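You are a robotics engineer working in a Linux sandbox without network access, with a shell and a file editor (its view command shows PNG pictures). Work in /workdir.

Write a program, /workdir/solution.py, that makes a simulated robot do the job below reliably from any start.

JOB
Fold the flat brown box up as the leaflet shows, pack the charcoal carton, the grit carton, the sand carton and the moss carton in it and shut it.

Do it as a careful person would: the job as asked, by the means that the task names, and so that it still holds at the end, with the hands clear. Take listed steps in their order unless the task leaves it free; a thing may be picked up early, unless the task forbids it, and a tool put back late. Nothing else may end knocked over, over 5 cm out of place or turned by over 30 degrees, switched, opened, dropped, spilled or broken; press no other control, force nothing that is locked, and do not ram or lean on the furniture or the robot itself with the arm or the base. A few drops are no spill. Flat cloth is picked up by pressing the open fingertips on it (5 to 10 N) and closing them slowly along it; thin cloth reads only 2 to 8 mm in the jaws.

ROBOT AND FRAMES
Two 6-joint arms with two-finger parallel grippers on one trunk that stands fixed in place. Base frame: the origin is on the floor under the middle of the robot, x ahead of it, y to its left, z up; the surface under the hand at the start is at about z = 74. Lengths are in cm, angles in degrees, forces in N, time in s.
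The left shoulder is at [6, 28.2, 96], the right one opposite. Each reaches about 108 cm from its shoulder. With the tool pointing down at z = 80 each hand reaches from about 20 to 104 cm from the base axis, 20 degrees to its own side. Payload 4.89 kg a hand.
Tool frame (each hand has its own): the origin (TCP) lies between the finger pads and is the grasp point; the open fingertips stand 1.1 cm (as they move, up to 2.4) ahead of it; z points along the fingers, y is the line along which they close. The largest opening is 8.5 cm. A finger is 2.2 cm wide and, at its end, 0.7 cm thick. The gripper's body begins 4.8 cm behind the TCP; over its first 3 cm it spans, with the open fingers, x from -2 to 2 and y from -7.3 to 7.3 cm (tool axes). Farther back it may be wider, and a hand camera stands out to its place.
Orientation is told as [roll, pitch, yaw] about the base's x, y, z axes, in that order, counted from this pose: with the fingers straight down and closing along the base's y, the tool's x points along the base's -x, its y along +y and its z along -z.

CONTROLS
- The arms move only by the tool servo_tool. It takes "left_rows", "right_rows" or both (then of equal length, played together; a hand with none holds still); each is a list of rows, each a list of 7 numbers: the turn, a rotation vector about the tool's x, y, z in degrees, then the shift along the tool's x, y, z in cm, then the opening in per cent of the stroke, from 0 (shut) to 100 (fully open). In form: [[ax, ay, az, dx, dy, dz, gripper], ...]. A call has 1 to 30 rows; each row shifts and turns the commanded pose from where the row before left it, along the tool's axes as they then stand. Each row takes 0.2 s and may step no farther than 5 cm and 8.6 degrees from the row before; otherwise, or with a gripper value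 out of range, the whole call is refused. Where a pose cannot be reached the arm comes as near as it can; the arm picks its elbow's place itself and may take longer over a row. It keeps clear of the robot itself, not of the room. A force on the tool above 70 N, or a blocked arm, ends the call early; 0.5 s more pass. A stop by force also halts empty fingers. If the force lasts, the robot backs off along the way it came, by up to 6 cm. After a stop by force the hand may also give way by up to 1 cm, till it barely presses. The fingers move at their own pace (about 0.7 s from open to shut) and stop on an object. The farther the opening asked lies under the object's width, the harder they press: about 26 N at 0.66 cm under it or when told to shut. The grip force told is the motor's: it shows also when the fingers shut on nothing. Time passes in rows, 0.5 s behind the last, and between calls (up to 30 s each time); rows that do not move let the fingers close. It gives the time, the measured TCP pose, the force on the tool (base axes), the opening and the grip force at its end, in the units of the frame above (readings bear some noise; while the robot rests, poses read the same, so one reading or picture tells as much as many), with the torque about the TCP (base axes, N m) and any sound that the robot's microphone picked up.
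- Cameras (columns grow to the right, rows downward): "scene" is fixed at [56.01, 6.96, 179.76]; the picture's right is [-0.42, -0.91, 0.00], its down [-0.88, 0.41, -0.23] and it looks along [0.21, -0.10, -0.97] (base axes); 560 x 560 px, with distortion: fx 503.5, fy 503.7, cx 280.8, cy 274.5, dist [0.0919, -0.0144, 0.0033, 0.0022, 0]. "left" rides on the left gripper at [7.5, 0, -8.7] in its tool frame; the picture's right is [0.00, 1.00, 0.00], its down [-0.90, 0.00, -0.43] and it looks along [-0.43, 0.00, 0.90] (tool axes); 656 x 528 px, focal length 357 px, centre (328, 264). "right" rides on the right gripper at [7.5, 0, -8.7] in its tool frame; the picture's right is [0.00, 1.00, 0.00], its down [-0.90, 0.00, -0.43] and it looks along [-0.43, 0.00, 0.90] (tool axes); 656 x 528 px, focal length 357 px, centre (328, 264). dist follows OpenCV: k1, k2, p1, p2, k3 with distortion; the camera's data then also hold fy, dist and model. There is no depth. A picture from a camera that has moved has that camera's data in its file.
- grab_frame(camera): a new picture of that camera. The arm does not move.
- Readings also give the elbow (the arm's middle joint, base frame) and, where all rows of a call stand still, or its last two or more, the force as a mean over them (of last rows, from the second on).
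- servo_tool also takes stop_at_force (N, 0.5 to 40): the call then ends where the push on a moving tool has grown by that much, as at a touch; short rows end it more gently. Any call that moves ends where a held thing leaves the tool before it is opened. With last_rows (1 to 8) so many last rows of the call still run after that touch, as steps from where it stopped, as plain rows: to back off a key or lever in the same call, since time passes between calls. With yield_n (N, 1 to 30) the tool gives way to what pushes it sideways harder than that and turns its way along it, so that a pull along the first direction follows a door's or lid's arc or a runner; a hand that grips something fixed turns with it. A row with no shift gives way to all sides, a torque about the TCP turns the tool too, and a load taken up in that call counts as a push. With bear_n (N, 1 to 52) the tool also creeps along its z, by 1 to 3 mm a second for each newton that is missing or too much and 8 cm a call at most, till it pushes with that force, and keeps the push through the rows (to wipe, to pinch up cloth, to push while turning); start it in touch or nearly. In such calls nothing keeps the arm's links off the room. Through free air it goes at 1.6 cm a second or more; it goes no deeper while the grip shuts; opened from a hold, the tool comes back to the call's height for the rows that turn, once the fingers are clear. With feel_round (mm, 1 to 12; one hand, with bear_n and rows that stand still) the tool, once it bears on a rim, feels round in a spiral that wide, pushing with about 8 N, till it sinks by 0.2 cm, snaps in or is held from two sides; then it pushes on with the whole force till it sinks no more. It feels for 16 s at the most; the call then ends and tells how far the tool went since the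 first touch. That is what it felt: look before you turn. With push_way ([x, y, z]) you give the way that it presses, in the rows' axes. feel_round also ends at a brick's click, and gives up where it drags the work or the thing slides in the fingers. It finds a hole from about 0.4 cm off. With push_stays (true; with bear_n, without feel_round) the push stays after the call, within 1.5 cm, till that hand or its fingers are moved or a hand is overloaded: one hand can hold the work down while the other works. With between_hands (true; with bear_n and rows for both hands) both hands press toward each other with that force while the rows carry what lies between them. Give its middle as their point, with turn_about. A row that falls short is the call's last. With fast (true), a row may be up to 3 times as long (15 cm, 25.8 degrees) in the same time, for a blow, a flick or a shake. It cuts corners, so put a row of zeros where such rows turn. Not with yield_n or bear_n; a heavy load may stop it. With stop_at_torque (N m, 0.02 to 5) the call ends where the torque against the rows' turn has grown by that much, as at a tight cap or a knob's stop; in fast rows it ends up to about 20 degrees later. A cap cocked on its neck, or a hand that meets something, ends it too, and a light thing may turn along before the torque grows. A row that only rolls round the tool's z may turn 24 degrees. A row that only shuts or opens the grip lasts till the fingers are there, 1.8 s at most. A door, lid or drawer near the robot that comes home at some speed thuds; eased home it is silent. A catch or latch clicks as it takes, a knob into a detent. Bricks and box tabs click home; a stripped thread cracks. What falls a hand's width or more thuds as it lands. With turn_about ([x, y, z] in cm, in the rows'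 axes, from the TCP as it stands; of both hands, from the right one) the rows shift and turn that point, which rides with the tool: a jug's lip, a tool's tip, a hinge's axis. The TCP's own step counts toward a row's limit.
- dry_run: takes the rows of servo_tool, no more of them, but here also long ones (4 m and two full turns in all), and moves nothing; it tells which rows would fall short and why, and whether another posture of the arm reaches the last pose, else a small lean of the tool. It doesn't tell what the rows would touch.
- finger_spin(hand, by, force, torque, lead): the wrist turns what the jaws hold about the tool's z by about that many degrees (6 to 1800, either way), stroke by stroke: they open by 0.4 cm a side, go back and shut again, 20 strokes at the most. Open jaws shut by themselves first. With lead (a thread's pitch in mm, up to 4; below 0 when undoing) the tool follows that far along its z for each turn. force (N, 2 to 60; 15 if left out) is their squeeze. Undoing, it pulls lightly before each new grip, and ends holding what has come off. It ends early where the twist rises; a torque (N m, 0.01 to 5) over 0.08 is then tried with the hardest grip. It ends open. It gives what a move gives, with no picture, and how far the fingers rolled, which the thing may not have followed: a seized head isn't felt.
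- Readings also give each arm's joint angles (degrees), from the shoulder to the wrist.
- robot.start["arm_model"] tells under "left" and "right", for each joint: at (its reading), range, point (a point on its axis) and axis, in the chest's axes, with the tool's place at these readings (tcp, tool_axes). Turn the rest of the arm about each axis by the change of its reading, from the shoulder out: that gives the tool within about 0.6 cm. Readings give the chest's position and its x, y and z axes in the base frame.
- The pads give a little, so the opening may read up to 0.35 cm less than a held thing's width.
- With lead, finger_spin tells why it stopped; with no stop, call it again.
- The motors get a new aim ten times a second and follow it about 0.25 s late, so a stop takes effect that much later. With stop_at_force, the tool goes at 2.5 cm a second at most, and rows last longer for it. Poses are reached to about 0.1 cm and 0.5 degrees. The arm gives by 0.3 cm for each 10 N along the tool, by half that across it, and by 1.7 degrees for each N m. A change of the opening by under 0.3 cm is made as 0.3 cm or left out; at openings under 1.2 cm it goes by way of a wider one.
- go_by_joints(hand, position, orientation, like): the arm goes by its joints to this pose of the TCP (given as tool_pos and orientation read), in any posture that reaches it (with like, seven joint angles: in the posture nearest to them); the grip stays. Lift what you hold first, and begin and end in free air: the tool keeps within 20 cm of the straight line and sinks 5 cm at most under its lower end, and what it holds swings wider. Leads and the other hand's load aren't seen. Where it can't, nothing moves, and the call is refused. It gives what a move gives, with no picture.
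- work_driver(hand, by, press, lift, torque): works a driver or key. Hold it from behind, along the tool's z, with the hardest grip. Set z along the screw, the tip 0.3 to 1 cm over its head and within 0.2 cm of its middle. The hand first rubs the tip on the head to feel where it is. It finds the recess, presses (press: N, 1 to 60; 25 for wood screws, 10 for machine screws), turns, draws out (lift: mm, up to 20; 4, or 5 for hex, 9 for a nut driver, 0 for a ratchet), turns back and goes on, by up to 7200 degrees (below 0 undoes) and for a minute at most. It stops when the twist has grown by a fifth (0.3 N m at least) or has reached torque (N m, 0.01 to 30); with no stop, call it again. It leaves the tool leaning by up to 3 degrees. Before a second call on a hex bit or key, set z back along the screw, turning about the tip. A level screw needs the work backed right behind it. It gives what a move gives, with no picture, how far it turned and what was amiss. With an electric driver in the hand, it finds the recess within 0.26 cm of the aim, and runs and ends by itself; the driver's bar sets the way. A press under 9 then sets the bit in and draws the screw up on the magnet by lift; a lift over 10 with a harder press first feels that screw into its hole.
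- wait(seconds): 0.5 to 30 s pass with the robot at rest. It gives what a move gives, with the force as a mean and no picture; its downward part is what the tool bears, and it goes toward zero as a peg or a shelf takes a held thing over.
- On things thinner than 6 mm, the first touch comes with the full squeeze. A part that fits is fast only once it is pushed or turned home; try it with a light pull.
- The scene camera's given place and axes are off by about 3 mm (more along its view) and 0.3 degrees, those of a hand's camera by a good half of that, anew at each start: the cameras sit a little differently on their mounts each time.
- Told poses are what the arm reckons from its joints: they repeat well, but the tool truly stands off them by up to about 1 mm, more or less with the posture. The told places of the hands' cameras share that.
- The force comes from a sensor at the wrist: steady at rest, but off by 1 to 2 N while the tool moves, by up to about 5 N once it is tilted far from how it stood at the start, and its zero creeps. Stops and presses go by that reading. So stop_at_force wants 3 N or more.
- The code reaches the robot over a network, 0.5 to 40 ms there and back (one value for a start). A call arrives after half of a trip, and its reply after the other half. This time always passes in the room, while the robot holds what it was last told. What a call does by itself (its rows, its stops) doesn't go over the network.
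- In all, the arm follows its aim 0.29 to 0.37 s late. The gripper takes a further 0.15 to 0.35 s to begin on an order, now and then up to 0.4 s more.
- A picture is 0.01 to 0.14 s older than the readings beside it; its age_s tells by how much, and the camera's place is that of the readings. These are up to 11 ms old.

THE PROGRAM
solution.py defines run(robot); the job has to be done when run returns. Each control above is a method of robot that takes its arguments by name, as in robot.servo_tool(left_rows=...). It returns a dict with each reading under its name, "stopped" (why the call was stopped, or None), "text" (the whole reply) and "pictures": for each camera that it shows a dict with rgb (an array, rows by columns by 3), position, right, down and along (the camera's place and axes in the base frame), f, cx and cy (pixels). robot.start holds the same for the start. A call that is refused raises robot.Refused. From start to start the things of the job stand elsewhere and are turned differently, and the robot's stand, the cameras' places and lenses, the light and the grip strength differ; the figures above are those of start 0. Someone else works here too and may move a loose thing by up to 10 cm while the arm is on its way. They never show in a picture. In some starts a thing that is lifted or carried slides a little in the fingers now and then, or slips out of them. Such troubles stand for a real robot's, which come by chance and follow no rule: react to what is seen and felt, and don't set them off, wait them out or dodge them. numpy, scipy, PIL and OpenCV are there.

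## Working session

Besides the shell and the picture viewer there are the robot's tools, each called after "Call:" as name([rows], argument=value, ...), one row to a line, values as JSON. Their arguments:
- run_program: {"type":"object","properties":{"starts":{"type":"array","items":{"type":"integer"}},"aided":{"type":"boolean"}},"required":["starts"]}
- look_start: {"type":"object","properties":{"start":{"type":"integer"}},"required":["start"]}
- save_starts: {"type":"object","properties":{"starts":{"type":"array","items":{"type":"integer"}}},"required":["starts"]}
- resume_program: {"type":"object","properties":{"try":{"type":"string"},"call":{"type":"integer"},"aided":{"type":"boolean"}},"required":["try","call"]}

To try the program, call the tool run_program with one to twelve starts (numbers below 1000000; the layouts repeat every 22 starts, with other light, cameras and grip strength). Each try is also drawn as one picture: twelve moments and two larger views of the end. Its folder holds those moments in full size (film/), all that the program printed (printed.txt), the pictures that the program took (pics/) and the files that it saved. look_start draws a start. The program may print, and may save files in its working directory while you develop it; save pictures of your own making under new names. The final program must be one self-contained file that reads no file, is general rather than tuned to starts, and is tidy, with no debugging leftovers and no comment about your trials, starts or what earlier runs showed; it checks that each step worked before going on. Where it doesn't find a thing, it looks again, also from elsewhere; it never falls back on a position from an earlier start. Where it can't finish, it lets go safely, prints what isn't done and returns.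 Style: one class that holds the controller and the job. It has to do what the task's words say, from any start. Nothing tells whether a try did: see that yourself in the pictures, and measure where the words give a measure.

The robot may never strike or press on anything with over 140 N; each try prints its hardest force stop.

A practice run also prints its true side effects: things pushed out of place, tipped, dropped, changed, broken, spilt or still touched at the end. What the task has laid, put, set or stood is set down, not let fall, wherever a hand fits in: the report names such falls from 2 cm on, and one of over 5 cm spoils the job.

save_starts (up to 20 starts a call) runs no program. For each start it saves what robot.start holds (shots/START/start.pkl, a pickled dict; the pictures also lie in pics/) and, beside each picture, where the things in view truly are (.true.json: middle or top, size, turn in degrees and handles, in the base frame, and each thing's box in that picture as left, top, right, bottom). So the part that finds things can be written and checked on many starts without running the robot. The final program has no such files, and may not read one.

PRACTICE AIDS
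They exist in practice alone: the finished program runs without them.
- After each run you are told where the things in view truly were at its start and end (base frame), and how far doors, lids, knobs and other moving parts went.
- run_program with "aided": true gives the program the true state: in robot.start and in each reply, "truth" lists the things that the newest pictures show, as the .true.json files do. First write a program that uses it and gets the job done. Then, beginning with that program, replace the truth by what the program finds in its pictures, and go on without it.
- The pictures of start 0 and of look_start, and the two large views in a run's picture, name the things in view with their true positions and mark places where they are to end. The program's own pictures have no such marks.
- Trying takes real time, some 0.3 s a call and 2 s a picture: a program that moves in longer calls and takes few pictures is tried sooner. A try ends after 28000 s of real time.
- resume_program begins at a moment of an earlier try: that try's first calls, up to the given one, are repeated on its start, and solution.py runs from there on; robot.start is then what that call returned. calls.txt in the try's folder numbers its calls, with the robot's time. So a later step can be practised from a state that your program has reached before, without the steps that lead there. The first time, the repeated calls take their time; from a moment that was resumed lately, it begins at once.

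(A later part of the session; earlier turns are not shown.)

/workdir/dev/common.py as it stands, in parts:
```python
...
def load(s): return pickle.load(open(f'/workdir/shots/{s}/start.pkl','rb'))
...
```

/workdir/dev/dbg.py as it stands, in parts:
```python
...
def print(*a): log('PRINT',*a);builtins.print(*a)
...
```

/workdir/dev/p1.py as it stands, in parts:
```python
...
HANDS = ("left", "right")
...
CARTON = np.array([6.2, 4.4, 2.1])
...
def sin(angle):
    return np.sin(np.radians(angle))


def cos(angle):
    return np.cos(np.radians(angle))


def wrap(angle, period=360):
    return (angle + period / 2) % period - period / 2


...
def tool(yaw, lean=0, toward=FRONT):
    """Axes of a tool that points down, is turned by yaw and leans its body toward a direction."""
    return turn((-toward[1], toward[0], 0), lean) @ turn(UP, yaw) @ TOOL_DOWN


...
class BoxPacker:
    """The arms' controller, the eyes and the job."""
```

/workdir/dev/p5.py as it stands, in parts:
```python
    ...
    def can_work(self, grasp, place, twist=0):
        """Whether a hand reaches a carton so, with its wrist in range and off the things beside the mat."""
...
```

```bash
cd /workdir && sed -n 800,1121p solution.py
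```

```text
        spots = np.array([(-1, 9, 0), (-1, -20, 0)])
        axes = tool(-60, 28, (-0.7, 0.7)), tool(60)
        for _ in range(8):
            if all(abs(self.bench - self.box) < (1.3, 1.8, 3)):
                return
            self.clear_bench()
            # The fingertips slip on the card, so they go farther than it should. It turns
            # only while it slides, so the way bends to the right by as much as it has to turn.
            travel = self.to_box(placed(spots, self.bench)) - spots
            travel *= min(1.25, 18 / np.linalg.norm(travel, axis=1).max())
            bend = turn(UP, -self.box[2]) @ vec(0, -min(6, 1.5 * max(0, abs(self.box[2]) - 2)))
            shares = np.linspace(0, 1, int(np.hypot(np.linalg.norm(travel, axis=1).max(), 2 * bend[1]) / 0.8) + 3)
            steps = [(0, 1.5), (0, 0.5), (0, 0), *((s, -0.5) for s in shares), (1, -0.5), (1, 0.5), (1, 24), (1, 24)]
            points = [spots + (s - 0.1) * travel + (1 - abs(2 * s - 1)) * bend + z * UP for s, z in steps]
            ways = [[self.at(pair[i], axes[i], facing=UP) for pair in points] for i in (0, 1)]
            self.go_both(*[self.over(hand, way[0]) for hand, way in zip(HANDS, ways)])
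            self.go_both(*ways)
            if not self.see_box(self.look(*CAMERAS), spread=35):
                self.find_things()
        raise RuntimeError("the blank could not be slid into reach")

    def pin(self, hold):
        """Hold the card down with one hand while the other finds out exactly where it lies."""
        hand, spot, _, point, view = HOLDS[hold]
        other = HANDS[1 - HANDS.index(hand)]
        for _ in range(4):
            if self.pressing == hold and apart(self.tip(hand), spot) < 1.5:
                return
            self.release()
            self.go(other, self.over(other, self.at(point, view), 20))
            self.press(hold)
            self.see_box(self.look(other, "scene"))
        raise RuntimeError("the box did not stay under the holding hand")

    def inspect(self, hand, v, names):
        """Look from above whether panels that were folded stand as they should."""
        self.go(hand, self.over(hand, self.at((-2, v, 19), tool(0))) + STAY)
        picture = self.look(hand)[0]
        self.see_box([picture])
        fallen = [name for name in names if not self.stands(picture, name)]
        self.creases.update(dict.fromkeys(fallen, 0))
        if fallen:
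            raise RuntimeError(f"the {' and the '.join(fallen)} did not stay up")

    def unfolded(self, names):
        return [name for name in names if self.creases.get(name) != 90]

    def lift_edge(self, hand, spot, out, axes, push, track):
        """Bend a flat panel up: push on its edge, and let friction carry it along a track of (inward, up) steps."""
        def edge(inward, z):
            return self.at(spot - inward * out + z * UP, axes, facing=out)

        self.go(hand, self.over(hand, edge(-0.7, 1), 10))
        for harder in (0, 2, 4):
            zero, bite = self.force(hand) @ out, 0.03 * push
            # The near edges overhang the table, and a push on the far ones bends the arm upward.
            start, depth = {-1: (-0.6, -0.6), 0: (-0.2, -0.2), 1: (-0.2, -0.5)}[out[0]]
            self.go(hand, [edge(-0.7, z) for z in (0.3, start, start)])
            for _ in range(6):
                self.go(hand, [edge(bite, depth)] * 2, step=0.4)
                missing, height = push + harder - (self.force(hand) @ out - zero), self.tip(hand)[2]
                already_up = (spot - self.tip(hand)) @ out > 0.6
                if already_up or missing < 2 and height < 0.09:
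                    break
                bite += np.clip(0.045 * missing, 0, 0.5)
                depth -= np.clip(height, 0, 0.3)
            self.go(hand, [edge(bite + inward, depth + z) for inward, z in track], step=0.5)
            if already_up or self.force(hand) @ out - zero > 1.8:
                return
            self.go(hand, [edge(-1, track[-1][1])])
        raise RuntimeError("a panel's edge could not be lifted")

    def fold_over(self, name, along, push, end, dwell, drift=0.0):
        """Fold a flat panel far past upright with the right hand, so that it springs back to upright."""
        _, way, corners = PANELS[name]
        out, length, axes = vec(*way), max(d for d, _ in corners) - corners[0][0], tool(90)
        crease, radius = out * corners[0][0] + vec(0, along), 0.76 * length

        def beside(r, z, aside=0.0):
            return self.at(crease + r * out + vec(0, aside, z), axes, facing=out)

        self.lift_edge("right", crease + length * out, out, axes, push,
                       [((length - 0.6) * (1 - cos(a)), (length - 0.3) * sin(a)) for a in range(4, 57, 4)])
        # The panel now stands off the table, so the fingertips can take it again from lower down.
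        self.go("right", [beside(length + 1, 0.8 * length)] + [beside(length + 0.8, 0.3)] * 2
                + [beside(length * cos(a) + CARD / 2, length * sin(a) - 1.2) for a in (21, 60)], step=0.6)
        laying = [beside(radius * cos(a) + CARD / 2 * sin(a), radius * sin(a) + CARD / 2 * (1 - cos(a)), drift)
                  for a in np.linspace(90, end, 10)]
        self.go("right", laying + STAY * dwell, step=0.8)
        self.go("right", laying[::-3] + [beside(4, radius + 0.5, drift)], step=2)
        self.creases[name] = 90

    def raise_sides(self):
        """Fold both sides up. Their ears end splayed outward."""
        sides = ("near side", "far side")
        self.pin("floor from the front")
        for name in self.unfolded(sides):
            self.fold_over(name, along=-1, push=18, end=183, dwell=30)
        self.creases.update({name: -44 for name in PANELS if name.endswith(" ear")})
        self.inspect("right", -17, sides)

    def fold_ear(self, hand, name, lean):
        """Sweep an ear inward round its upright crease, well past square."""
        parent, (_, end), _ = PANELS[name]
        side, axes, way = PANELS[parent][1][0], tool(0, lean, (0, end)), []
        for a in np.linspace(-55, 170, 19):
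            along, normal = vec(-side * sin(a), end * cos(a)), vec(side * cos(a), end * sin(a))
            crease = vec(side * 8.75, end * 8.35, np.interp(a, (40, 90), (1.1, 2.5)))
            point = crease + np.interp(a, (30, 90), (4.8, 4)) * along + CARD / 2 * normal
            way.append(self.at(point, axes, facing=normal, thick=1.25))
        self.go(hand, self.over(hand, way[0], 8))
        self.go(hand, way + STAY * 5, step=1.3)
        self.go(hand, way[:12:-2] + [(way[14][0] + 6 * UP, None, None)], step=2)
        self.creases[name] = 90

    def fold_ears(self):
        """Fold the four ears in, each hand those at its own end while the other holds the floor."""
        for hold, hand, end, lean, lookout in (("floor from the front", "right", "back", 12, -17),
                                               ("floor from the back", "left", "front", 24, 16)):
            ears = self.unfolded((f"far {end} ear", f"near {end} ear"))
            if ears:
                self.pin(hold)
                for name in ears:
                    self.fold_ear(hand, name, lean)
                self.inspect(hand, lookout, ears)

    def fork(self, v, z, lean, opening):
        """The waypoint for the left hand astride the front wall, with its inner fingertip at (v, z)."""
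        axes = tool(0, lean)
        return self.at(vec(PINCH, v, z) + axes[:, 1] * opening / 2, axes, opening)

    def raise_front_wall(self):
        """Bend the front wall's free end off the table, wedge the fingers under it and lead the whole wall up."""
        # A light push and a high track break the upper crease of the wall itself, and spare the inner wall's.
        self.creases["wall top"] = 28
        self.lift_edge("left", vec(0, 19.7), vec(*FRONT), tool(0), 13,
                       [(0.04, 0.9), (0.16, 1.8), (0.62, 3.5), (1.2, 4.3), (1.8, 5), (2.7, 5.2), (3.2, 5.3)])
        self.go("left", [self.at((0, 21.3, 5), tool(0))] + [self.fork(21.6, 0.75, 30, 0)] * 3, step=1)
        zero = self.force("left")
        self.go("left", [self.fork(v, z, 30, 0) for v, z in ((19, 0.75), (15.6, 1.7))], step=0.8)
        self.go("left", [self.fork(9.2 + 6.7 * cos(a), 6.7 * sin(a), 30, 0) for a in range(25, 101, 5)], step=0.6)
        if np.linalg.norm((self.force("left") - zero)[1:]) < 1.5:
            raise RuntimeError("the front wall did not come up")
        self.creases["front wall"] = 90

    def roll_front_wall(self):
        """Roll the inner wall down over the ears with one finger while the other backs the front wall."""
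        def rolled(angle):
            top, lean = min(angle - 10, 97), np.interp(angle, (50, 90, 155), (24, 18, 0))
            v = 8.65 - 0.7 * sin(top) - 4.5 * sin(angle) + CARD / 2 * cos(angle)
            z = 5.45 + 0.7 * cos(top) + 4.5 * cos(angle) + CARD / 2 * sin(angle)
            return self.fork(v, z, lean, (np.interp(angle, (85, 105), (9.1, 8.75)) - v) / cos(lean))

        self.pin("floor from the back")
        if "inner wall" in self.creases:
            # The wall has sprung half open, and comes upright again when its inner part is pushed down.
            way = [self.fork(8.65 + 6.8 * cos(a), 6.8 * sin(a), 45 - a / 5, 5.3) for a in range(60, 136, 5)]
            self.go("left", self.over("left", way[0], 13))
        else:
            self.raise_front_wall()
            way = [self.fork(8.6 - o * cos(24), 6.8 + o * sin(24), 24, o) for o in np.linspace(0.5, 4.3, 8)]
            way += [rolled(angle) for angle in range(55, 101, 5)]
        self.move(0.6, left=way)
        self.creases.update({"wall top": 90, "inner wall": 90})
        for angle in range(108, 159, 10):
            self.move(0.6, left=[rolled(angle - 5), rolled(angle)])
        # A slight pull upward lets the tabs ride over the floor to their slots.
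        for pull in (0, 0.3, 0.6):
            for v, z, opening in ((7.1, 1.7, 1.7), (7.5, 1.9, 1.3), (8.3, 1.9, 0)):
                self.move(0.4, left=[self.fork(v, z + pull, 0, opening)] * 3)
            if 0.7 < self.width("left") < 1.1:
                return
        self.move(left=[(None, None, 7)] + STAY)
        raise RuntimeError("the inner wall did not come down against the front wall")

    def lock_tabs(self):
        """Ease the tabs into their slots, and press on the double wall's top till both have clicked."""
        _, v, z = self.tip("left")
        for down, opening in ((0.4, 0), (0.5, 1.3), (0.5, 2.6)):
            self.move(0.4, left=[self.at((PINCH, v, z - down), tool(0), opening)] * 3)
        self.go("left", [self.at((PINCH, v, 7), tool(0), 2.6)], step=2)
        for u in (0, -4, 4):
            above = self.at((u, v - 0.2, 7), tool(0))
            self.go("left", [above] * 3 + [self.at((u, v - 0.2, 4.4), tool(0))] * 5 + [above], step=0.5)
            if self.clicks >= 2:
                return
        raise RuntimeError("the tabs did not click home")

    def fold_front_wall(self):
        """Raise the front wall, roll it over the ears and lock it."""
        self.roll_front_wall()
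        self.lock_tabs()

    def make_room_for_lid(self):
        """Slide the box leftward by its front wall, so that both hands can get at the lid."""
        grip = (PINCH, 8.3, 1.5)
        self.go("left", self.over("left", self.at(grip, tool(0), 3.0), 8), step=2)
        self.release()
        self.move(left=[(None, None, 0.0)] + STAY)
        self.go("right", self.over("right", self.at((0, -16, 24), tool(90))))
        goal = self.box = self.bench + (0.7, 10, 0)
        self.move(left=[self.at(grip, tool(0))] + STAY, step=1.5)
        self.let_go("left")
        if not self.see_box(self.look("right", "scene")) or apart(self.box, goal) > 2.5:
            raise RuntimeError("the box did not come along")

    def raise_back_wall(self):
        """Crease the back wall: it stays pinned to the table while the tray is stood up against it."""
        def tray_at(angle, gap=-0.45):
            normal = vec(0, cos(angle), sin(angle))
            point = vec(0, -8.65, CARD / 2) + (17.45 + gap) * normal + 2.5 * vec(0, -sin(angle), cos(angle))
            return self.at(point, tool(0, 30), facing=normal)

        self.pin("back wall")
        self.go("left", [self.at((0, 12, 8), tool(0, 30)), tray_at(0, 1), tray_at(0, 0), tray_at(0)])
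        self.go("left", [tray_at(a) for a in range(5, 96, 5)] + STAY * 15)
        stood = self.force("left")[2] > 4
        self.go("left", [tray_at(a) for a in range(90, 44, -5)])
        self.go("left", [tray_at(45, 2), tray_at(45, 8)])
        if not stood:
            raise RuntimeError("the back wall was not creased")
        self.creases["back wall"] = 22

    def fold_wings_and_flap(self):
        """Fold the lid's two wings and its flap in while the left hand holds the lid flat."""
        self.pin("lid")
        for name in self.unfolded(("near wing", "far wing")):
            self.fold_over(name, along=-22.5, push=15, end=174, dwell=5, drift=-3)
            self.go("right", [self.at((u, -32, 8), tool(90)) for u in (self.tip("right")[0], 13)])
        for name in self.unfolded(("flap",)):
            self.fold_over(name, along=0, push=15, end=155, dwell=5)
        self.inspect("right", -35, ("near wing", "far wing", "flap"))
        self.release()
        self.go("left", [self.at((0, -10, 20), tool(0, 30))])

    def shut(self):
        """Swing the lid over with the right hand; the left backs the box and then tucks the flap in."""
        def on_end(angle, lean):
            axes = tool(90, lean, BACK)
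            end = vec(0, -13.5, 2.3) + 16 * vec(0, -cos(angle), sin(angle))
            return self.at(end + axes @ (1.1, 0, 2), axes)

        def on_lid(angle):
            wall = np.interp(angle, (22, 106, 135, 160), (24, 30, 62, 88))
            crease = vec(0, -8.65 - 5.3 * cos(wall), CARD / 2 + 5.3 * sin(wall))
            normal = vec(0, -sin(angle), -cos(angle))
            point = crease + 12 * vec(0, -cos(angle), sin(angle)) + CARD / 2 * normal
            return self.at(point, tool(90, 30, BACK), facing=normal)

        def fence(v, z):
            return self.at((0, v, z), tool(-90, 45), 6.0, facing=FRONT)

        self.go_both(self.over("left", fence(10.5, 4.5)) + [fence(8.9, 4.5)],
                     self.over("right", self.at((0, -33, 2.5), tool(90)), 18))
        self.go("right", [on_end(*step) for step in ((7, 0), (14, 0), (22, 0), (32, 0), (42, 5), (52, 15), (62, 25))]
                + [on_lid(a) for a in (70, 85, 100)], step=2)
        self.creases.update({"back wall": 45, "lid": 40})
        self.go("right", [on_lid(a) for a in (112, 124, 136, 148, 161.5)], step=1)
        self.go("left", [fence(10.5, 4.5), fence(10.5, 7.5), fence(7.1, 6.9)], step=1)
        self.go("right", [on_lid(168.5)], step=0.5)
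        self.go("left", [fence(12, 7.5)])
        self.go("right", [on_lid(a) for a in (175, 182.5)] + STAY * 25, step=0.5)
        self.go("right", [on_lid(165)], step=0.7)
        self.go_both([self.at((0, 24, 16), tool(-90, 30), 6.0)], [self.at((0, -22, 18), tool(90))])
        pictures = []
        for v in (9, -1):
            self.go("left", self.over("left", self.at((-2, v, 20), tool(0), STROKE), 20) + STAY * 5)
            pictures += self.look("left")
        if self.lid_tilt(pictures) > 5:
            raise RuntimeError("the lid did not stay down")

    # ------------------------------------------------------------------ the job

    def withdraw(self):
        """Set down or let go of whatever the hands hold or press, and lift them clear."""
        self.release()
        for hand in HANDS:
            if self.width(hand) > max(self.opening[hand] + 0.5, CARTON[1] - 0.6):
                self.set_down(hand, TABLE + 2.5)
            self.move(**{hand: [(None, None, min(STROKE, self.width(hand) + 1.2))] + STAY})
            self.move(**{hand: self.over(hand, (*self.aim[hand], None), 24)[:1]})

    def attempt(self, step):
        """Do a step. After a setback, let go, see where things are now and try again."""
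        for again in range(4):
            try:
                if again and self.bench is not None:
                    self.find_things()
                    if not self.creases:
                        self.pull_blank()
                    if "front wall" not in self.creases:
                        self.clear_bench()
                step()
                return True
            except (RuntimeError, ValueError, self.robot.Refused) as setback:
                print(f"Setback: {setback}.")
                self.withdraw()
        return False

    def work(self):
        """Do the steps in the leaflet's order, each only after the one before has worked."""
        steps = [
            ("finding the box and the cartons", self.get_bearings),
            ("sliding the blank into reach", self.pull_blank),
            ("raising the sides", self.raise_sides),
            ("folding the ears in", self.fold_ears),
            ("raising the front wall and rolling it over till its tabs click", self.fold_front_wall),
            ("making room for the lid", self.make_room_for_lid),
            ("raising the back wall", self.raise_back_wall),
            ("folding the wings and the flap in", self.fold_wings_and_flap),
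            ("packing the cartons", self.pack),
            ("shutting the lid", self.shut),
        ]
        for number, (_, step) in enumerate(steps):
            if not self.attempt(step):
                print(f"Not done: {', '.join(name for name, _ in steps[number:])}.")
                return
        print("The box is folded, packed and shut.")


def run(robot):
    BoxPacker(robot).work()
```

```bash
cd /workdir && ls runs | tail -14 && ls runs/073_start1101 && cat runs/073_start1101/printed.txt && ls runs/073_start1101/pics | tail -30 && cat dev/mk.sh dev/x2.py dev/res.py
```

```text
070_start64
071_start50
072_start50
073_start1101
073_start1105
073_start1107
073_start1108
073_start1109
073_start1110
073_start1112
073_start1113
073_start1114
073_start1120
073_start1121
calls.txt
film
film.png
pics
printed.txt
solution.py
Setback: the right hand was held up (stopped in row 4 (left hand): the force on the tool passed its limit at 70 N (the readings are from after the stop); the commanded pose is now the measured one).
Setback: the box and the cartons were not all found.
Setback: the moss carton is out of reach.
Setback: the box and the cartons were not all found.
Setback: the box and the cartons were not all found.
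Not done: packing the cartons, shutting the lid.
329_left.json
329_left.png
330_right.json
330_right.png
331_scene.json
331_scene.png
333_left.json
333_left.png
334_right.json
334_right.png
335_scene.json
335_scene.png
337_left.json
337_left.png
338_right.json
338_right.png
339_scene.json
339_scene.png
341_left.json
341_left.png
342_right.json
342_right.png
343_scene.json
343_scene.png
345_left.json
345_left.png
346_right.json
346_right.png
347_scene.json
347_scene.png
#!/bin/bash
cd /workdir/dev; cat p1.py p3.py p2.py p4.py $(ls p[5-9].py 2>/dev/null) > ../solution.py; [ -n "$1" ] && cat dbg.py $1 >> ../solution.py; python3 -m py_compile ../solution.py
def _peek(s,r,*a):
    if 'truth' in s.robot.start and s.pressing: s.robot.grab_frame(HOLDS[s.pressing][0]);log('  ==',s.robot.hinges())
for _n in ('raise_front_wall','roll_front_wall','lock_tabs'): _wrap(_n,_peek)
_wrap('inspect',lambda s,r,*a:log('  ==',s.robot.hinges()))
_wrap('calibrate',lambda s,r,*a:log('  CAL',s.box,*s.mount_error.values()))
def run(robot):
    c=make(robot)
    if type(robot).__name__=='Mock': robot.patch(c,globals())
    try: c.work()
    except Exception: log(traceback.format_exc());print('CRASH',traceback.format_exc()[-200:])
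# res.py RUN CALL  < body   -> builds solution.py that restores the state of that run at that call and runs body (c = job)
import sys,pickle,glob,os,numpy as np
d=sorted(glob.glob('/workdir/runs/*'+sys.argv[1]))[-1];n=int(sys.argv[2])
e=[p for p in pickle.load(open(d+'/pics.pkl','rb')) if p['n']<=n+1][-1]
box=e['box'];k=0
for l in open(d+'/log.txt'):
    w=l.split()
    if w and w[0].isdigit(): k=int(w[0])
    if k>n: break
    if w and w[0] in('BOX','CAL'): box=np.array(l[l.index('[')+1:l.index(']')].split(),float)
bench=e.get('bench');bench=np.array([box[0],box[1],0]) if bench is None else bench
st=dict(box=box,creases=e['creases'],mat_near=e['mat'][0],mat_left=e['mat'][1],packed=e['packed'],mount_error=e['mount'],pressing=e['pressing'],clicks=e['clicks'],bench=bench,cartons=e.get('cartons',{}))
body=''.join('        '+l for l in sys.stdin)
open('x3.py','w').write(f'''
from numpy import array
def run(robot):
    c=make(robot);c.__dict__.update({st!r})
    def peek(cam='right'): c.robot.grab_frame(cam);log('  ==',c.robot.hinges())
    try:
{body}
    except Exception: log(traceback.format_exc());print('CRASH',traceback.format_exc()[-200:])
''')
os.system('./mk.sh x3.py');print(os.path.basename(d),box,e['creases'],e['pressing'])
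```

View /workdir/runs/073_start1101/film.png

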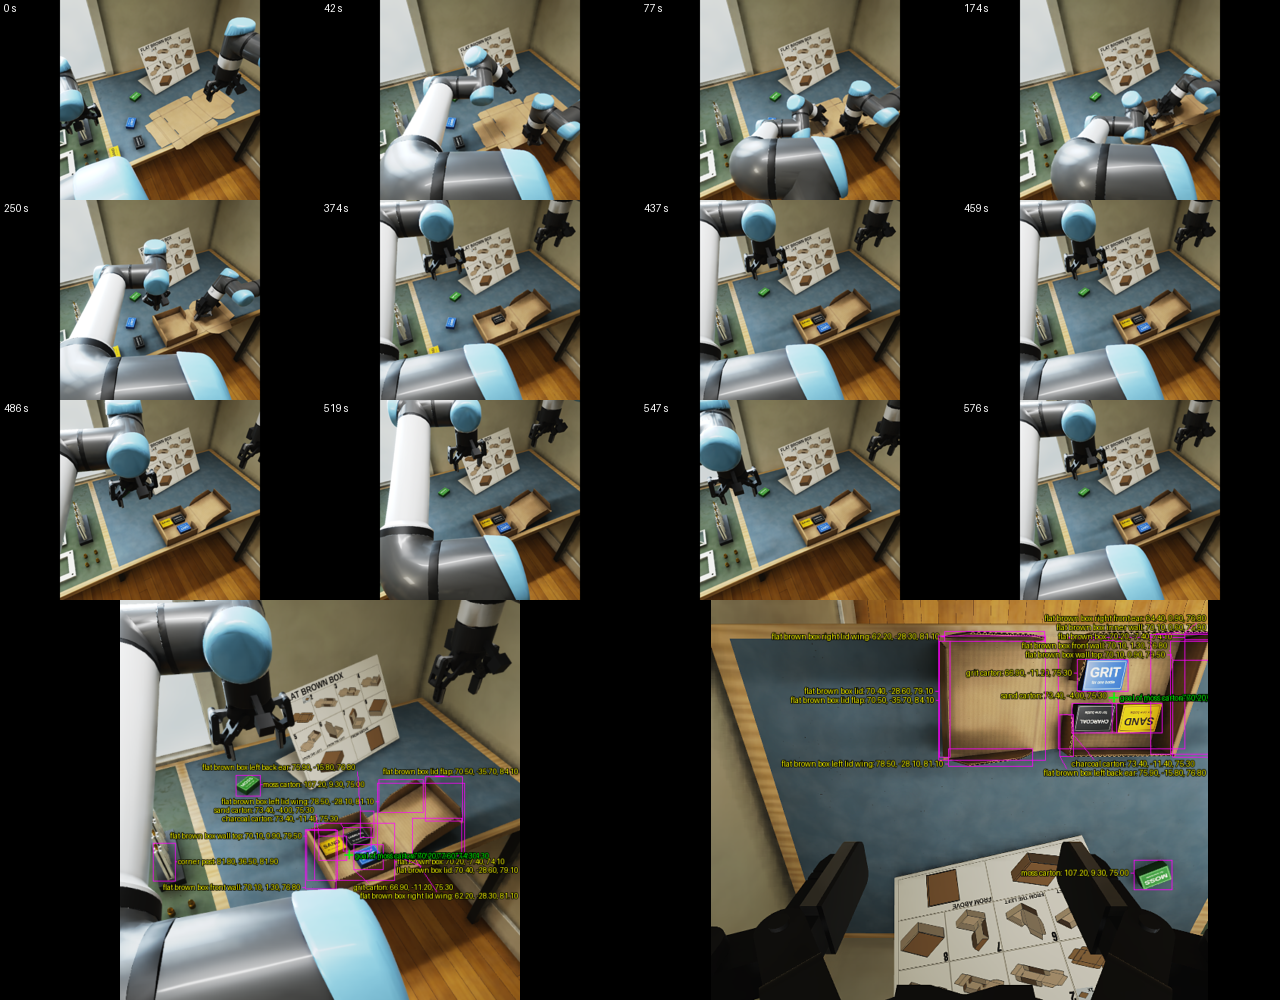

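```bash
cd /workdir && ls runs/073_start1101/pics | grep png | tr '\n' ' '; cat dev/mont.py; cat dev/dbg.py | head -80
```

```text
000_left.png 000_right.png 000_scene.png 002_left.png 003_right.png 004_scene.png 006_left.png 007_right.png 010_left.png 011_right.png 016_left.png 017_right.png 018_scene.png 024_right.png 025_scene.png 038_left.png 039_right.png 040_scene.png 047_right.png 048_scene.png 075_right.png 085_right.png 092_left.png 093_scene.png 103_left.png 140_right.png 141_scene.png 146_left.png 147_scene.png 159_right.png 160_scene.png 189_right.png 194_left.png 195_right.png 196_scene.png 198_left.png 208_left.png 209_right.png 210_scene.png 212_left.png 222_left.png 223_right.png 224_scene.png 226_left.png 236_left.png 237_right.png 238_scene.png 241_right.png 249_left.png 250_right.png 251_scene.png 253_left.png 254_right.png 255_scene.png 257_left.png 258_right.png 259_scene.png 261_left.png 262_right.png 263_scene.png 265_left.png 266_right.png 267_scene.png 273_left.png 274_right.png 275_scene.png 277_left.png 278_right.png 279_scene.png 281_left.png 282_right.png 283_scene.png 285_left.png 286_right.png 287_scene.png 289_left.png 290_right.png 291_scene.png 293_left.png 294_right.png 295_scene.png 297_left.png 298_right.png 299_scene.png 305_left.png 306_right.png 307_scene.png 309_left.png 310_right.png 311_scene.png 313_left.png 314_right.png 315_scene.png 317_left.png 318_right.png 319_scene.png 321_left.png 322_right.png 323_scene.png 329_left.png 330_right.png 331_scene.png 333_left.png 334_right.png 335_scene.png 337_left.png 338_right.png 339_scene.png 341_left.png 342_right.png 343_scene.png 345_left.png 346_right.png 347_scene.png import sys,cv2,numpy as np
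# mont.py out cols scale files...
out,cols,sc=sys.argv[1],int(sys.argv[2]),float(sys.argv[3])
ims=[]
for f in sys.argv[4:]:
    im=cv2.resize(cv2.imread(f),None,fx=sc,fy=sc,interpolation=cv2.INTER_AREA if sc<1 else cv2.INTER_CUBIC)
    cv2.putText(im,f.split('/')[-1][:-4],(4,16),0,.5,(0,0,255),1);ims.append(im)
H=max(i.shape[0] for i in ims);W=max(i.shape[1] for i in ims)
ims=[cv2.copyMakeBorder(i,0,H-i.shape[0],0,W-i.shape[1],0) for i in ims]
while len(ims)%cols: ims.append(ims[0]*0)
cv2.imwrite(out,np.vstack([np.hstack(ims[i:i+cols]) for i in range(0,len(ims),cols)]))

# ---------------- dev only
import sys,pickle,builtins,traceback
np.set_printoptions(precision=2,suppress=True,linewidth=200)
_f=open('log.txt','w')
def log(*a):
    _f.write(' '.join(map(str,a))+'\n');_f.flush()
def print(*a): log('PRINT',*a);builtins.print(*a)
class Spy:
    def __init__(s,r): s.r=r;s.start=r.start;s.Refused=r.Refused;s.T={};s.n=0;s.note(r.start);s.pics=[];s.job=None
    def note(s,r):
        t=r.get('truth') or []
        for x in (t if isinstance(t,list) else t['things']): s.T[x['name']]=x
    def hinges(s):
        b=s.T.get('flat brown box')
        if not b: return ''
        return f"true {b['centre']} {wrap(b['yaw']-180):.0f} tilt {b['tilt']} "+' '.join(''.join(w[0] for w in n[15:].split()).upper()+'=%.0f'%t['now'] for n,t in sorted(s.T.items()) if 'now' in t and 'box' in n and abs(t['now'])>1)
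    def where(s): return '>'.join(f'{f.name}:{f.lineno}' for f in traceback.extract_stack()[:-2] if f.filename==__file__ and f.name not in('move','go','go_both','run','<listcomp>','look','wrapped'))[-60:]
    def grab_frame(s,camera):
        r=s.r.grab_frame(camera=camera);s.n+=1;s.note(r);j=s.job
        s.pics.append(dict(n=s.n,cam=camera,where=s.where(),T=dict(s.T),box=j.box.copy(),creases=dict(j.creases),width={h:j.width(h) for h in HANDS},mat=(j.mat_near,j.mat_left),packed={},mount=dict(j.mount_error),pressing=j.pressing,clicks=j.clicks,bench=j.bench,cartons=dict(j.cartons)))
        pickle.dump(s.pics,open('pics.pkl','wb'))
        return r
    def wait(s,**k): s.n+=1;return s.r.wait(**k)
    def servo_tool(s,**k):
        r=s.r.servo_tool(**k);s.n+=1;j=s.job;j.reading=r
        o=f"{s.n} t={r['time_s']:.0f} {s.where()}"
        for h in HANDS:
            if h+'_rows' in k: o+=f" {h[0]} {j.tip(h)} F{j.force(h).round(1)} w{j.width(h)}"
        if j.pressing and HOLDS[j.pressing][0]+'_rows' not in k: o+=f' pin{j.force(HOLDS[j.pressing][0]).round()}'.replace('.','')
        x=[l for l in r['text'].split('\n') if any(w in l for w in('heard','leant','short'))]
        log(o,r['stopped'] or '',*x)
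        return r
def _wrap(name,after):
    f=getattr(BoxPacker,name)
    def wrapped(s,*a,**k):
        r=f(s,*a,**k);after(s,r,*a);return r
    setattr(BoxPacker,name,wrapped)
_wrap('see_box',lambda s,r,*a:log('  BOX',r,s.box,s.robot.hinges()))
_wrap('see_cartons',lambda s,r,*a:log('  CARTONS',r,*[f"{k} {p}"+(f" e{p[:2]-s.robot.T[k+' carton']['centre'][:2]}" if k+' carton' in s.robot.T else '') for k,p in s.cartons.items()]))
_wrap('stands',lambda s,r,p,n:log('  STANDS',n,r))
_wrap('lid_tilt',lambda s,r,*a:log('  LID',r,s.robot.hinges()))
def make(robot):
    spy=Spy(robot);spy.job=BoxPacker(spy);return spy.job
```

```bash
cd /workdir/dev && cat data.py | head -50; cat > jumps.py <<'E'
import pickle,glob,numpy as np
for f in sorted(glob.glob('/workdir/runs/*/pics.pkl')):
    try: P=pickle.load(open(f,'rb'))
    except Exception: continue
    last={}
    for p in P:
        for n,t in p['T'].items():
            if n.endswith('carton') or n=='flat brown box':
                c=np.array(t['centre'][:2]);y=t.get('yaw',0)
                if n in last and 2.5<np.linalg.norm(c-last[n][0])<11 and abs(y-last[n][1])<1.1 and ('carton' in n):
                    print(f.split('/')[-2],p['n'],n,last[n][0],c,y,p['where'][-30:],p['mat'])
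                last[n]=(c,y)
E
python3 jumps.py | cut -c1-170 | tail -40
```

```text
import glob,os,sys,time
from common import *
exec(''.join(open(f'/workdir/dev/{f}').read() for f in ['p1.py','p3.py','p2.py','p4.py']+sorted(os.path.basename(g) for g in glob.glob('/workdir/dev/p[5-9].py'))))
np.set_printoptions(precision=2,suppress=True,linewidth=200)
def groups(run):
    L=pickle.load(open(run+'/pics.pkl','rb'));fs=sorted(f for f in glob.glob(run+'/pics/*.png'));fs=fs[len(fs)-len(L):];G=[]
    for e,f in zip(L,fs):
        assert e['cam'] in f,(e['cam'],f)
        e['file']=f
        if G and G[-1][-1]['n']==e['n']-1 and e['cam'] not in [g['cam'] for g in G[-1]]: G[-1].append(e)
        else: G.append([e])
    return G
def setup(g):
    B=BoxPacker.__new__(BoxPacker);e=g[-1]
    B.width=lambda h:e['width'][h];B.box=e['box'].copy();B.creases=e['creases'];B.packed=e['packed'];B.mat_near,B.mat_left=e['mat'];B.cartons={}
    P=[B.analyse(loadpic(x['file']),x['cam']) for x in g];B.pressing=e.get('pressing');B.clicks=e.get('clicks')
    if 'mount' in e: P=[B.remount(p,e['mount'][p['camera']]) for p in P]
    if B.mat_near is None: B.measure_mat(P[:2])
    T=e['T'];b=T.get('flat brown box')
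    return B,P,(np.array([*b['centre'][:2],wrap(b['yaw']-180)]) if b else None),{k[:-7]:np.array([*t['centre'][:2],t['yaw']]) for k,t in T.items() if 'carton' in k}
032_start2 21 grit carton [66.8  1.7] [66.9  7. ] 25.0 669>find_things:527>survey:493 (np.float64(62.0), np.float64(15.5))
033_start2 21 grit carton [66.8  1.7] [66.8  7. ] 25.0 714>find_things:564>survey:531 (np.float64(62.0), np.float64(15.5))
033_start20 44 charcoal carton [67.3  2.7] [65.6 11.7] -46.0 714>find_things:564>survey:531 (np.float64(62.0), np.float64(15.0))
034_start2 21 grit carton [66.8  1.7] [66.9  7. ] 25.0 721>find_things:571>survey:535 (np.float64(62.0), np.float64(15.5))
034_start20 21 sand carton [72.8  3.1] [73.4  6.7] 131.0 721>find_things:571>survey:535 (np.float64(62.0), np.float64(15.0))
035_start2 21 grit carton [66.8  1.7] [66.8  6.9] 25.0 721>find_things:571>survey:535 (np.float64(62.0), np.float64(15.5))
037_start2 21 grit carton [66.8  1.7] [66.7  7. ] 25.0 721>find_things:571>survey:535 (np.float64(62.0), np.float64(15.5))
038_start2 21 grit carton [66.8  1.7] [66.8  7. ] 25.0 721>find_things:571>survey:535 (np.float64(62.0), np.float64(15.5))
038_start4 77 charcoal carton [79.7  8.8] [84.3  6.5] -121.0 019>find_things:571>survey:535 (np.float64(66.75), np.float64(19.75))
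044_start2 21 grit carton [66.8  1.7] [66.8  6.9] 25.0 730>find_things:580>survey:542 (np.float64(62.0), np.float64(15.5))
054_start2 21 grit carton [66.8  1.7] [66.9  7. ] 25.0 731>find_things:581>survey:543 (np.float64(62.0), np.float64(15.5))
056_start7 216 sand carton [93.6  7.9] [87.8  9.5] 78.0 773>find_things:599>survey:559 (np.float64(66.5), np.float64(20.25))
056_start7 240 moss carton [72.9 20.7] [81.1 17.2] 161.0 773>find_things:599>survey:559 (np.float64(66.5), np.float64(20.25))
065_start5 79 grit carton [64.4 -5. ] [65.3  0.8] -106.0 749>find_things:599>survey:559 (np.float64(61.5), np.float64(15.5))
065_start5 152 grit carton [65.3  0.8] [65.4  7. ] -106.0 749>find_things:599>survey:559 (np.float64(61.5), np.float64(15.5))
065_start9 33 sand carton [67.1  1.4] [67.2  7.2] 22.0 749>find_things:599>survey:559 (np.float64(62.0), np.float64(28.75))
066_start10 213 moss carton [95.7 12.2] [89.5 14.1] -98.0 779>find_things:602>survey:568 (np.float64(62.0), np.float64(25.25))
066_start12 191 sand carton [76.5 17.3] [76.4 14.3] 5.0 779>find_things:602>survey:568 (np.float64(61.75), np.float64(15.25))
066_start9 21 sand carton [67.1  1.4] [67.   7.3] 21.0 752>find_things:602>survey:568 (np.float64(62.0), np.float64(30.25))
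070_start44 172 grit carton [97.6 10.4] [89.2 13.5] -101.0 780>find_things:603>survey:568 (np.float64(62.0), np.float64(25.25))
070_start46 21 grit carton [66.8  1.7] [66.8  7. ] 25.0 753>find_things:603>survey:568 (np.float64(61.75), np.float64(15.25))
070_start47 21 moss carton [69.3  4.1] [69.5  7. ] 74.0 753>find_things:603>survey:568 (np.float64(61.5), np.float64(25.25))
070_start48 217 moss carton [88.2 10.8] [89.7 19.2] 103.0 780>find_things:603>survey:568 (np.float64(67.0), np.float64(20.25))
070_start55 29 grit carton [67.  1.] [75.5  5.5] -37.0 753>find_things:603>survey:568 (np.float64(61.75), np.float64(15.0))
070_start59 21 charcoal carton [72.6  2.4] [76.3  4.8] 72.0 753>find_things:603>survey:568 (np.float64(62.0), np.float64(15.5))
070_start59 213 sand carton [86.4  3. ] [81.3  9.9] -105.0 780>find_things:603>survey:568 (np.float64(62.0), np.float64(15.5))
070_start64 21 sand carton [72.8  3. ] [73.2  6.8] 132.0 753>find_things:603>survey:568 (np.float64(62.0), np.float64(15.5))
070_start64 190 charcoal carton [65.6 12.3] [64.1 19.4] -47.0 780>find_things:603>survey:568 (np.float64(62.0), np.float64(15.5))
```

```bash
cd /workdir/dev && cat > far.py <<'E'
import json,glob,numpy as np,pickle
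for s in range(22):
    T={}
    for f in glob.glob(f'/workdir/shots/{s}/**/*.true.json',recursive=True):
        t=json.load(open(f))
        for x in (t if isinstance(t,list) else t['things']): T[x['name']]=x
    o=[]
    for n,x in sorted(T.items()):
        if 'carton' in n and 'goal' not in n: o.append('%s %.0f,%.0f'%(n[:2],*x['centre'][:2]))
        if 'leaf' in n: o.append('LEAF %s %s %s'%(x['centre'],x.get('size'),x.get('yaw')))
    print(s,*o)
st=pickle.load(open('/workdir/shots/0/start.pkl','rb'))
print([(j['at'],j['range']) for j in st['arm_model']['left']['joints']] if 'joints' in st['arm_model']['left'] else st['arm_model']['left'])
E
python3 far.py
```

```text
0 ch 80,17 gr 98,10 mo 69,11 sa 81,8
1 ch 69,13 gr 82,13 mo 100,4 sa 68,26
2 ch 87,8 gr 67,2 mo 97,10 sa 98,-3
3 ch 82,3 gr 78,26 mo 69,4 sa 87,18
4 ch 80,9 gr 91,4 mo 100,6 sa 90,20
5 ch 70,16 gr 64,-5 mo 77,4 sa 87,13
6 ch 78,20 gr 88,18 mo 98,21 sa 82,29
7 ch 74,8 gr 88,18 mo 73,21 sa 94,8
8 ch 71,27 gr 85,31 mo 91,17 sa 102,23
9 ch 66,31 gr 74,21 mo 83,22 sa 67,1
10 ch 80,21 gr 78,7 mo 100,16 sa 65,9
11 ch 71,15 gr 67,1 mo 96,-10 sa 88,2
12 ch 76,5 gr 89,5 mo 97,-4 sa 76,17
13 ch 89,8 gr 89,20 mo 72,21 sa 100,17
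14 ch 66,5 gr 66,15 mo 95,15 sa 83,15
15 ch 73,2 gr 83,17 mo 93,15 sa 86,3
16 ch 81,22 gr 100,4 mo 74,10 sa 84,14
17 ch 67,17 gr 84,20 mo 100,22 sa 81,36
18 ch 69,27 gr 75,13 mo 103,16 sa 95,8
19 ch 64,4 gr 76,23 mo 67,26 sa 94,25
20 ch 64,-3 gr 82,2 mo 92,8 sa 73,3
21 ch 81,16 gr 74,6 mo 88,5 sa 102,11
{'at': [0.16, 20.65, 0.0, 88.65, 109.34, 90.0, 0.16], 'range': [[-170.0, 170.0], [-95.0, 112.0], [0.0, 0.0], [2.0, 164.0], [-66.0, 273.0], [-170.0, 170.0], [-175.0, 175.0]], 'point': [[6.0, 42.0, 0.0], [5.96, 28.2, 0.0], [5.96, 28.2, 0.0], [20.98, 41.26, 39.77], [57.98, 41.16, 26.81], [57.95, 28.46, 26.81], [67.95, 28.43, 16.82]], 'axis': [[0.0, 0.0, -1.0], [0.0028, 1.0, 0.0], [0.0, 0.0, 0.0], [0.0028, 1.0, 0.0], [-0.0028, -1.0, 0.0], [1.0, -0.0028, 0.0006], [-0.0006, 0.0, 1.0]], 'slides': [False, False, False, False, False, False, False], 'tcp': [67.96, 28.43, 2.61], 'tool_axes': [[-1.0, 0.0, -0.0006], [0.0, 1.0, 0.0], [0.0006, 0.0, -1.0]]}
```

```bash
cd /workdir/dev && cat > cov.py <<'E'
from data import *
import json
rng=np.random.default_rng(0)
B=BoxPacker.__new__(BoxPacker)
res={};bad=[]
for s in range(22):
    T={}
    for f in glob.glob(f'/workdir/shots/{s}/**/*.true.json',recursive=True):
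        t=json.load(open(f))
        for x in (t if isinstance(t,list) else t['things']): T[x['name']]=x
    oth=[(n,x['centre'],x.get('size')) for n,x in T.items() if 'carton' not in n and 'box' not in n]
    b=T['flat brown box']['centre']
    C=[(x['centre'][0],x['centre'][1],x['yaw']) for n,x in T.items() if 'carton' in n and 'goal' not in n]
    print(s,np.round(b),'maxy %.0f'%max(c[1] for c in C),sorted((round(c[1]),round(c[0]),round(c[2]),n) for n,c,_ in oth)[:5])
E
python3 cov.py | cut -c1-230
```

```text
0 [ 82. -16.  74.] maxy 17 [(36, 91, 82, 'corner post'), (38, 73, 75, 'finial')]
1 [ 73. -14.  74.] maxy 26 [(36, 86, 82, 'corner post'), (38, 73, 75, 'finial')]
2 [ 75. -25.  74.] maxy 10 [(28, 68, 75, 'finial')]
3 [ 81. -26.  74.] maxy 26 [(36, 82, 82, 'corner post'), (38, 73, 75, 'finial')]
4 [ 82. -22.  74.] maxy 20 [(32, 96, 82, 'corner post'), (33, 78, 75, 'finial'), (47, 77, 74, 'top frame')]
5 [ 79. -22.  74.] maxy 16 [(28, 68, 75, 'finial')]
6 [78. -4. 74.] maxy 29 [(38, 73, 75, 'finial'), (42, 82, 82, 'corner post')]
7 [ 83. -17.  74.] maxy 21 [(32, 96, 82, 'corner post'), (33, 78, 75, 'finial')]
8 [76. -1. 74.] maxy 31 [(46, 82, 82, 'corner post'), (48, 73, 75, 'finial')]
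9 [ 82. -19.  74.] maxy 31 [(42, 86, 82, 'corner post'), (43, 73, 75, 'finial')]
10 [ 80. -18.  74.] maxy 21 [(36, 91, 82, 'corner post'), (38, 73, 75, 'finial')]
11 [ 77. -23.  74.] maxy 15 [(26, 82, 82, 'corner post'), (28, 73, 75, 'finial')]
12 [ 76. -24.  74.] maxy 17 [(23, 68, 75, 'finial'), (26, 82, 82, 'corner post')]
13 [ 79. -14.  74.] maxy 21 [(33, 73, 75, 'finial'), (36, 86, 82, 'corner post'), (52, 72, 74, 'top frame')]
14 [ 80. -13.  74.] maxy 15 [(36, 89, 75, 'post holder'), (36, 91, 82, 'corner post'), (38, 73, 75, 'finial')]
15 [ 77. -27.  74.] maxy 17 [(28, 68, 75, 'finial')]
16 [ 84. -21.  74.] maxy 22 [(33, 78, 75, 'finial')]
17 [80. -7. 74.] maxy 36 [(46, 91, 82, 'corner post'), (48, 73, 75, 'finial')]
18 [ 76. -13.  74.] maxy 27 [(36, 86, 82, 'corner post'), (38, 73, 75, 'finial')]
19 [85. -6. 74.] maxy 26 [(48, 68, 75, 'finial')]
20 [ 76. -31.  74.] maxy 8 [(26, 82, 82, 'corner post'), (28, 73, 75, 'finial')]
21 [ 81. -24.  74.] maxy 16 [(32, 89, 75, 'post holder'), (32, 96, 82, 'corner post'), (33, 68, 75, 'finial')]
```

```bash
cd /workdir/dev && cat > cov.py <<'E'
from data import *
import json,collections
rng=np.random.default_rng(0)
ML=[25,25,15.5,25,20,15.5,30,20,35,30,25,15,15,25,25,15.5,20,35,25,35,15.5,20]
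B=BoxPacker.__new__(BoxPacker)
cnt=collections.Counter();bad=[]
def ok(place,skews,lmax):
    for skew,hand,q,lean in product(skews,HANDS,range(4),range(-lmax,lmax+1,4)):
        yaw=wrap(place[2]+90*q+skew);span=CARTON[1-q%2]
        if B.can_work((hand,tool(yaw,lean,(cos(yaw),sin(yaw))),span),place): return True
    return False
for s in range(22):
    T={}
    for f in glob.glob(f'/workdir/shots/{s}/**/*.true.json',recursive=True):
        t=json.load(open(f))
        for x in (t if isinstance(t,list) else t['things']): T[x['name']]=x
    b=T['flat brown box']['centre']
    B.mat_left=ML[s];B.box=np.array([70,max(b[1]-3,-22)+10,0.])
    C=[(x['centre'][0],x['centre'][1],x['yaw']) for n,x in T.items() if 'carton' in n and 'goal' not in n]
    for c in C:
        for k in range(8):
            a=rng.uniform(0,360);r=rng.uniform(5,10);p=np.array([c[0]+r*cos(a),c[1]+r*sin(a),c[2]])
            if p[0]<63: continue
            k='48' if ok(p,[0],48) else '60' if ok(p,[0],60) else 'skew15' if ok(p,[15,-15],60) else 'skew45' if ok(p,[30,-30,45],60) else 'none'
            cnt[k]+=1
            if k!='48': bad.append((k,s,p.round(1),round(p[1]-ML[s],1)))
print(cnt)
for b in sorted(bad,key=lambda b:b[0]): print(*b)
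E
time python3 cov.py
```

```text
Counter({'48': 610, 'none': 20, 'skew15': 16, 'skew45': 9, '60': 1})
60 1 [105.    0.1 -60. ] -24.9
none 0 [ 107.5   10.2 -100. ] -14.8
none 1 [107.9   2.4 -60. ] -22.6
none 2 [104.9   6.2  -1. ] -9.3
none 4 [106.6   6.4  72. ] -13.6
none 10 [106.8  15.7 -89. ] -9.3
none 13 [107.6  11.    0. ] -14.0
none 13 [107.8  11.5   0. ] -13.5
none 15 [101.6  19.5  97. ] 4.0
none 15 [101.3  19.1  97. ] 3.6
none 16 [ 105.9    6.  -124. ] -14.0
none 16 [ 105.8    8.1 -124. ] -11.9
none 16 [ 105.2    8.6 -124. ] -11.4
none 18 [ 108.5   18.1 -178. ] -6.9
none 18 [ 110.    17.5 -178. ] -7.5
none 20 [ 101.5    9.9 -104. ] -5.6
none 21 [106.6   6.9 119. ] -13.1
none 21 [106.7  10.4 119. ] -9.6
none 21 [107.1  15.5 119. ] -4.5
none 21 [107.2   2.5 119. ] -17.5
none 21 [108.   6. 119.] -14.0
skew15 0 [ 103.1   11.4 -100. ] -13.6
skew15 2 [101.1   5.3  -1. ] -10.2
skew15 2 [99.7 17.3 -1. ] 1.8
skew15 7 [ 95.7  21.7 -14. ] 1.7
skew15 7 [ 76.9  29.7 161. ] 9.7
skew15 11 [106.1 -10.9 151. ] -25.9
skew15 11 [104.6  -5.3 151. ] -20.3
skew15 15 [ 80.9  25.3 156. ] 9.8
skew15 15 [99.  17.1 97. ] 1.6
skew15 15 [97.8 17.3 97. ] 1.8
skew15 15 [101.2  13.7  97. ] -1.8
skew15 16 [78.3 29.1 58. ] 9.1
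skew15 17 [  87.9   41.7 -126. ] 6.7
skew15 17 [  76.4   42.5 -126. ] 7.5
skew15 17 [ 108.4   22.3 -151. ] -12.7
skew15 18 [ 72.   36.6 163. ] 11.6
skew45 1 [105.1   1.8 -60. ] -23.2
skew45 4 [  97.3   27.1 -145. ] 7.1
skew45 4 [103.1  12.6  72. ] -7.4
skew45 4 [103.2  15.2  72. ] -4.8
skew45 6 [106.5  19.3 -51. ] -10.7
skew45 14 [102.8  13.2  51. ] -11.8
skew45 15 [96.3 19.6 97. ] 4.1
skew45 17 [ 106.3   14.7 -151. ] -20.3
skew45 17 [ 108.2   20.7 -151. ] -14.3
real	0m8.424s
user	0m8.532s
sys	0m0.076s
```

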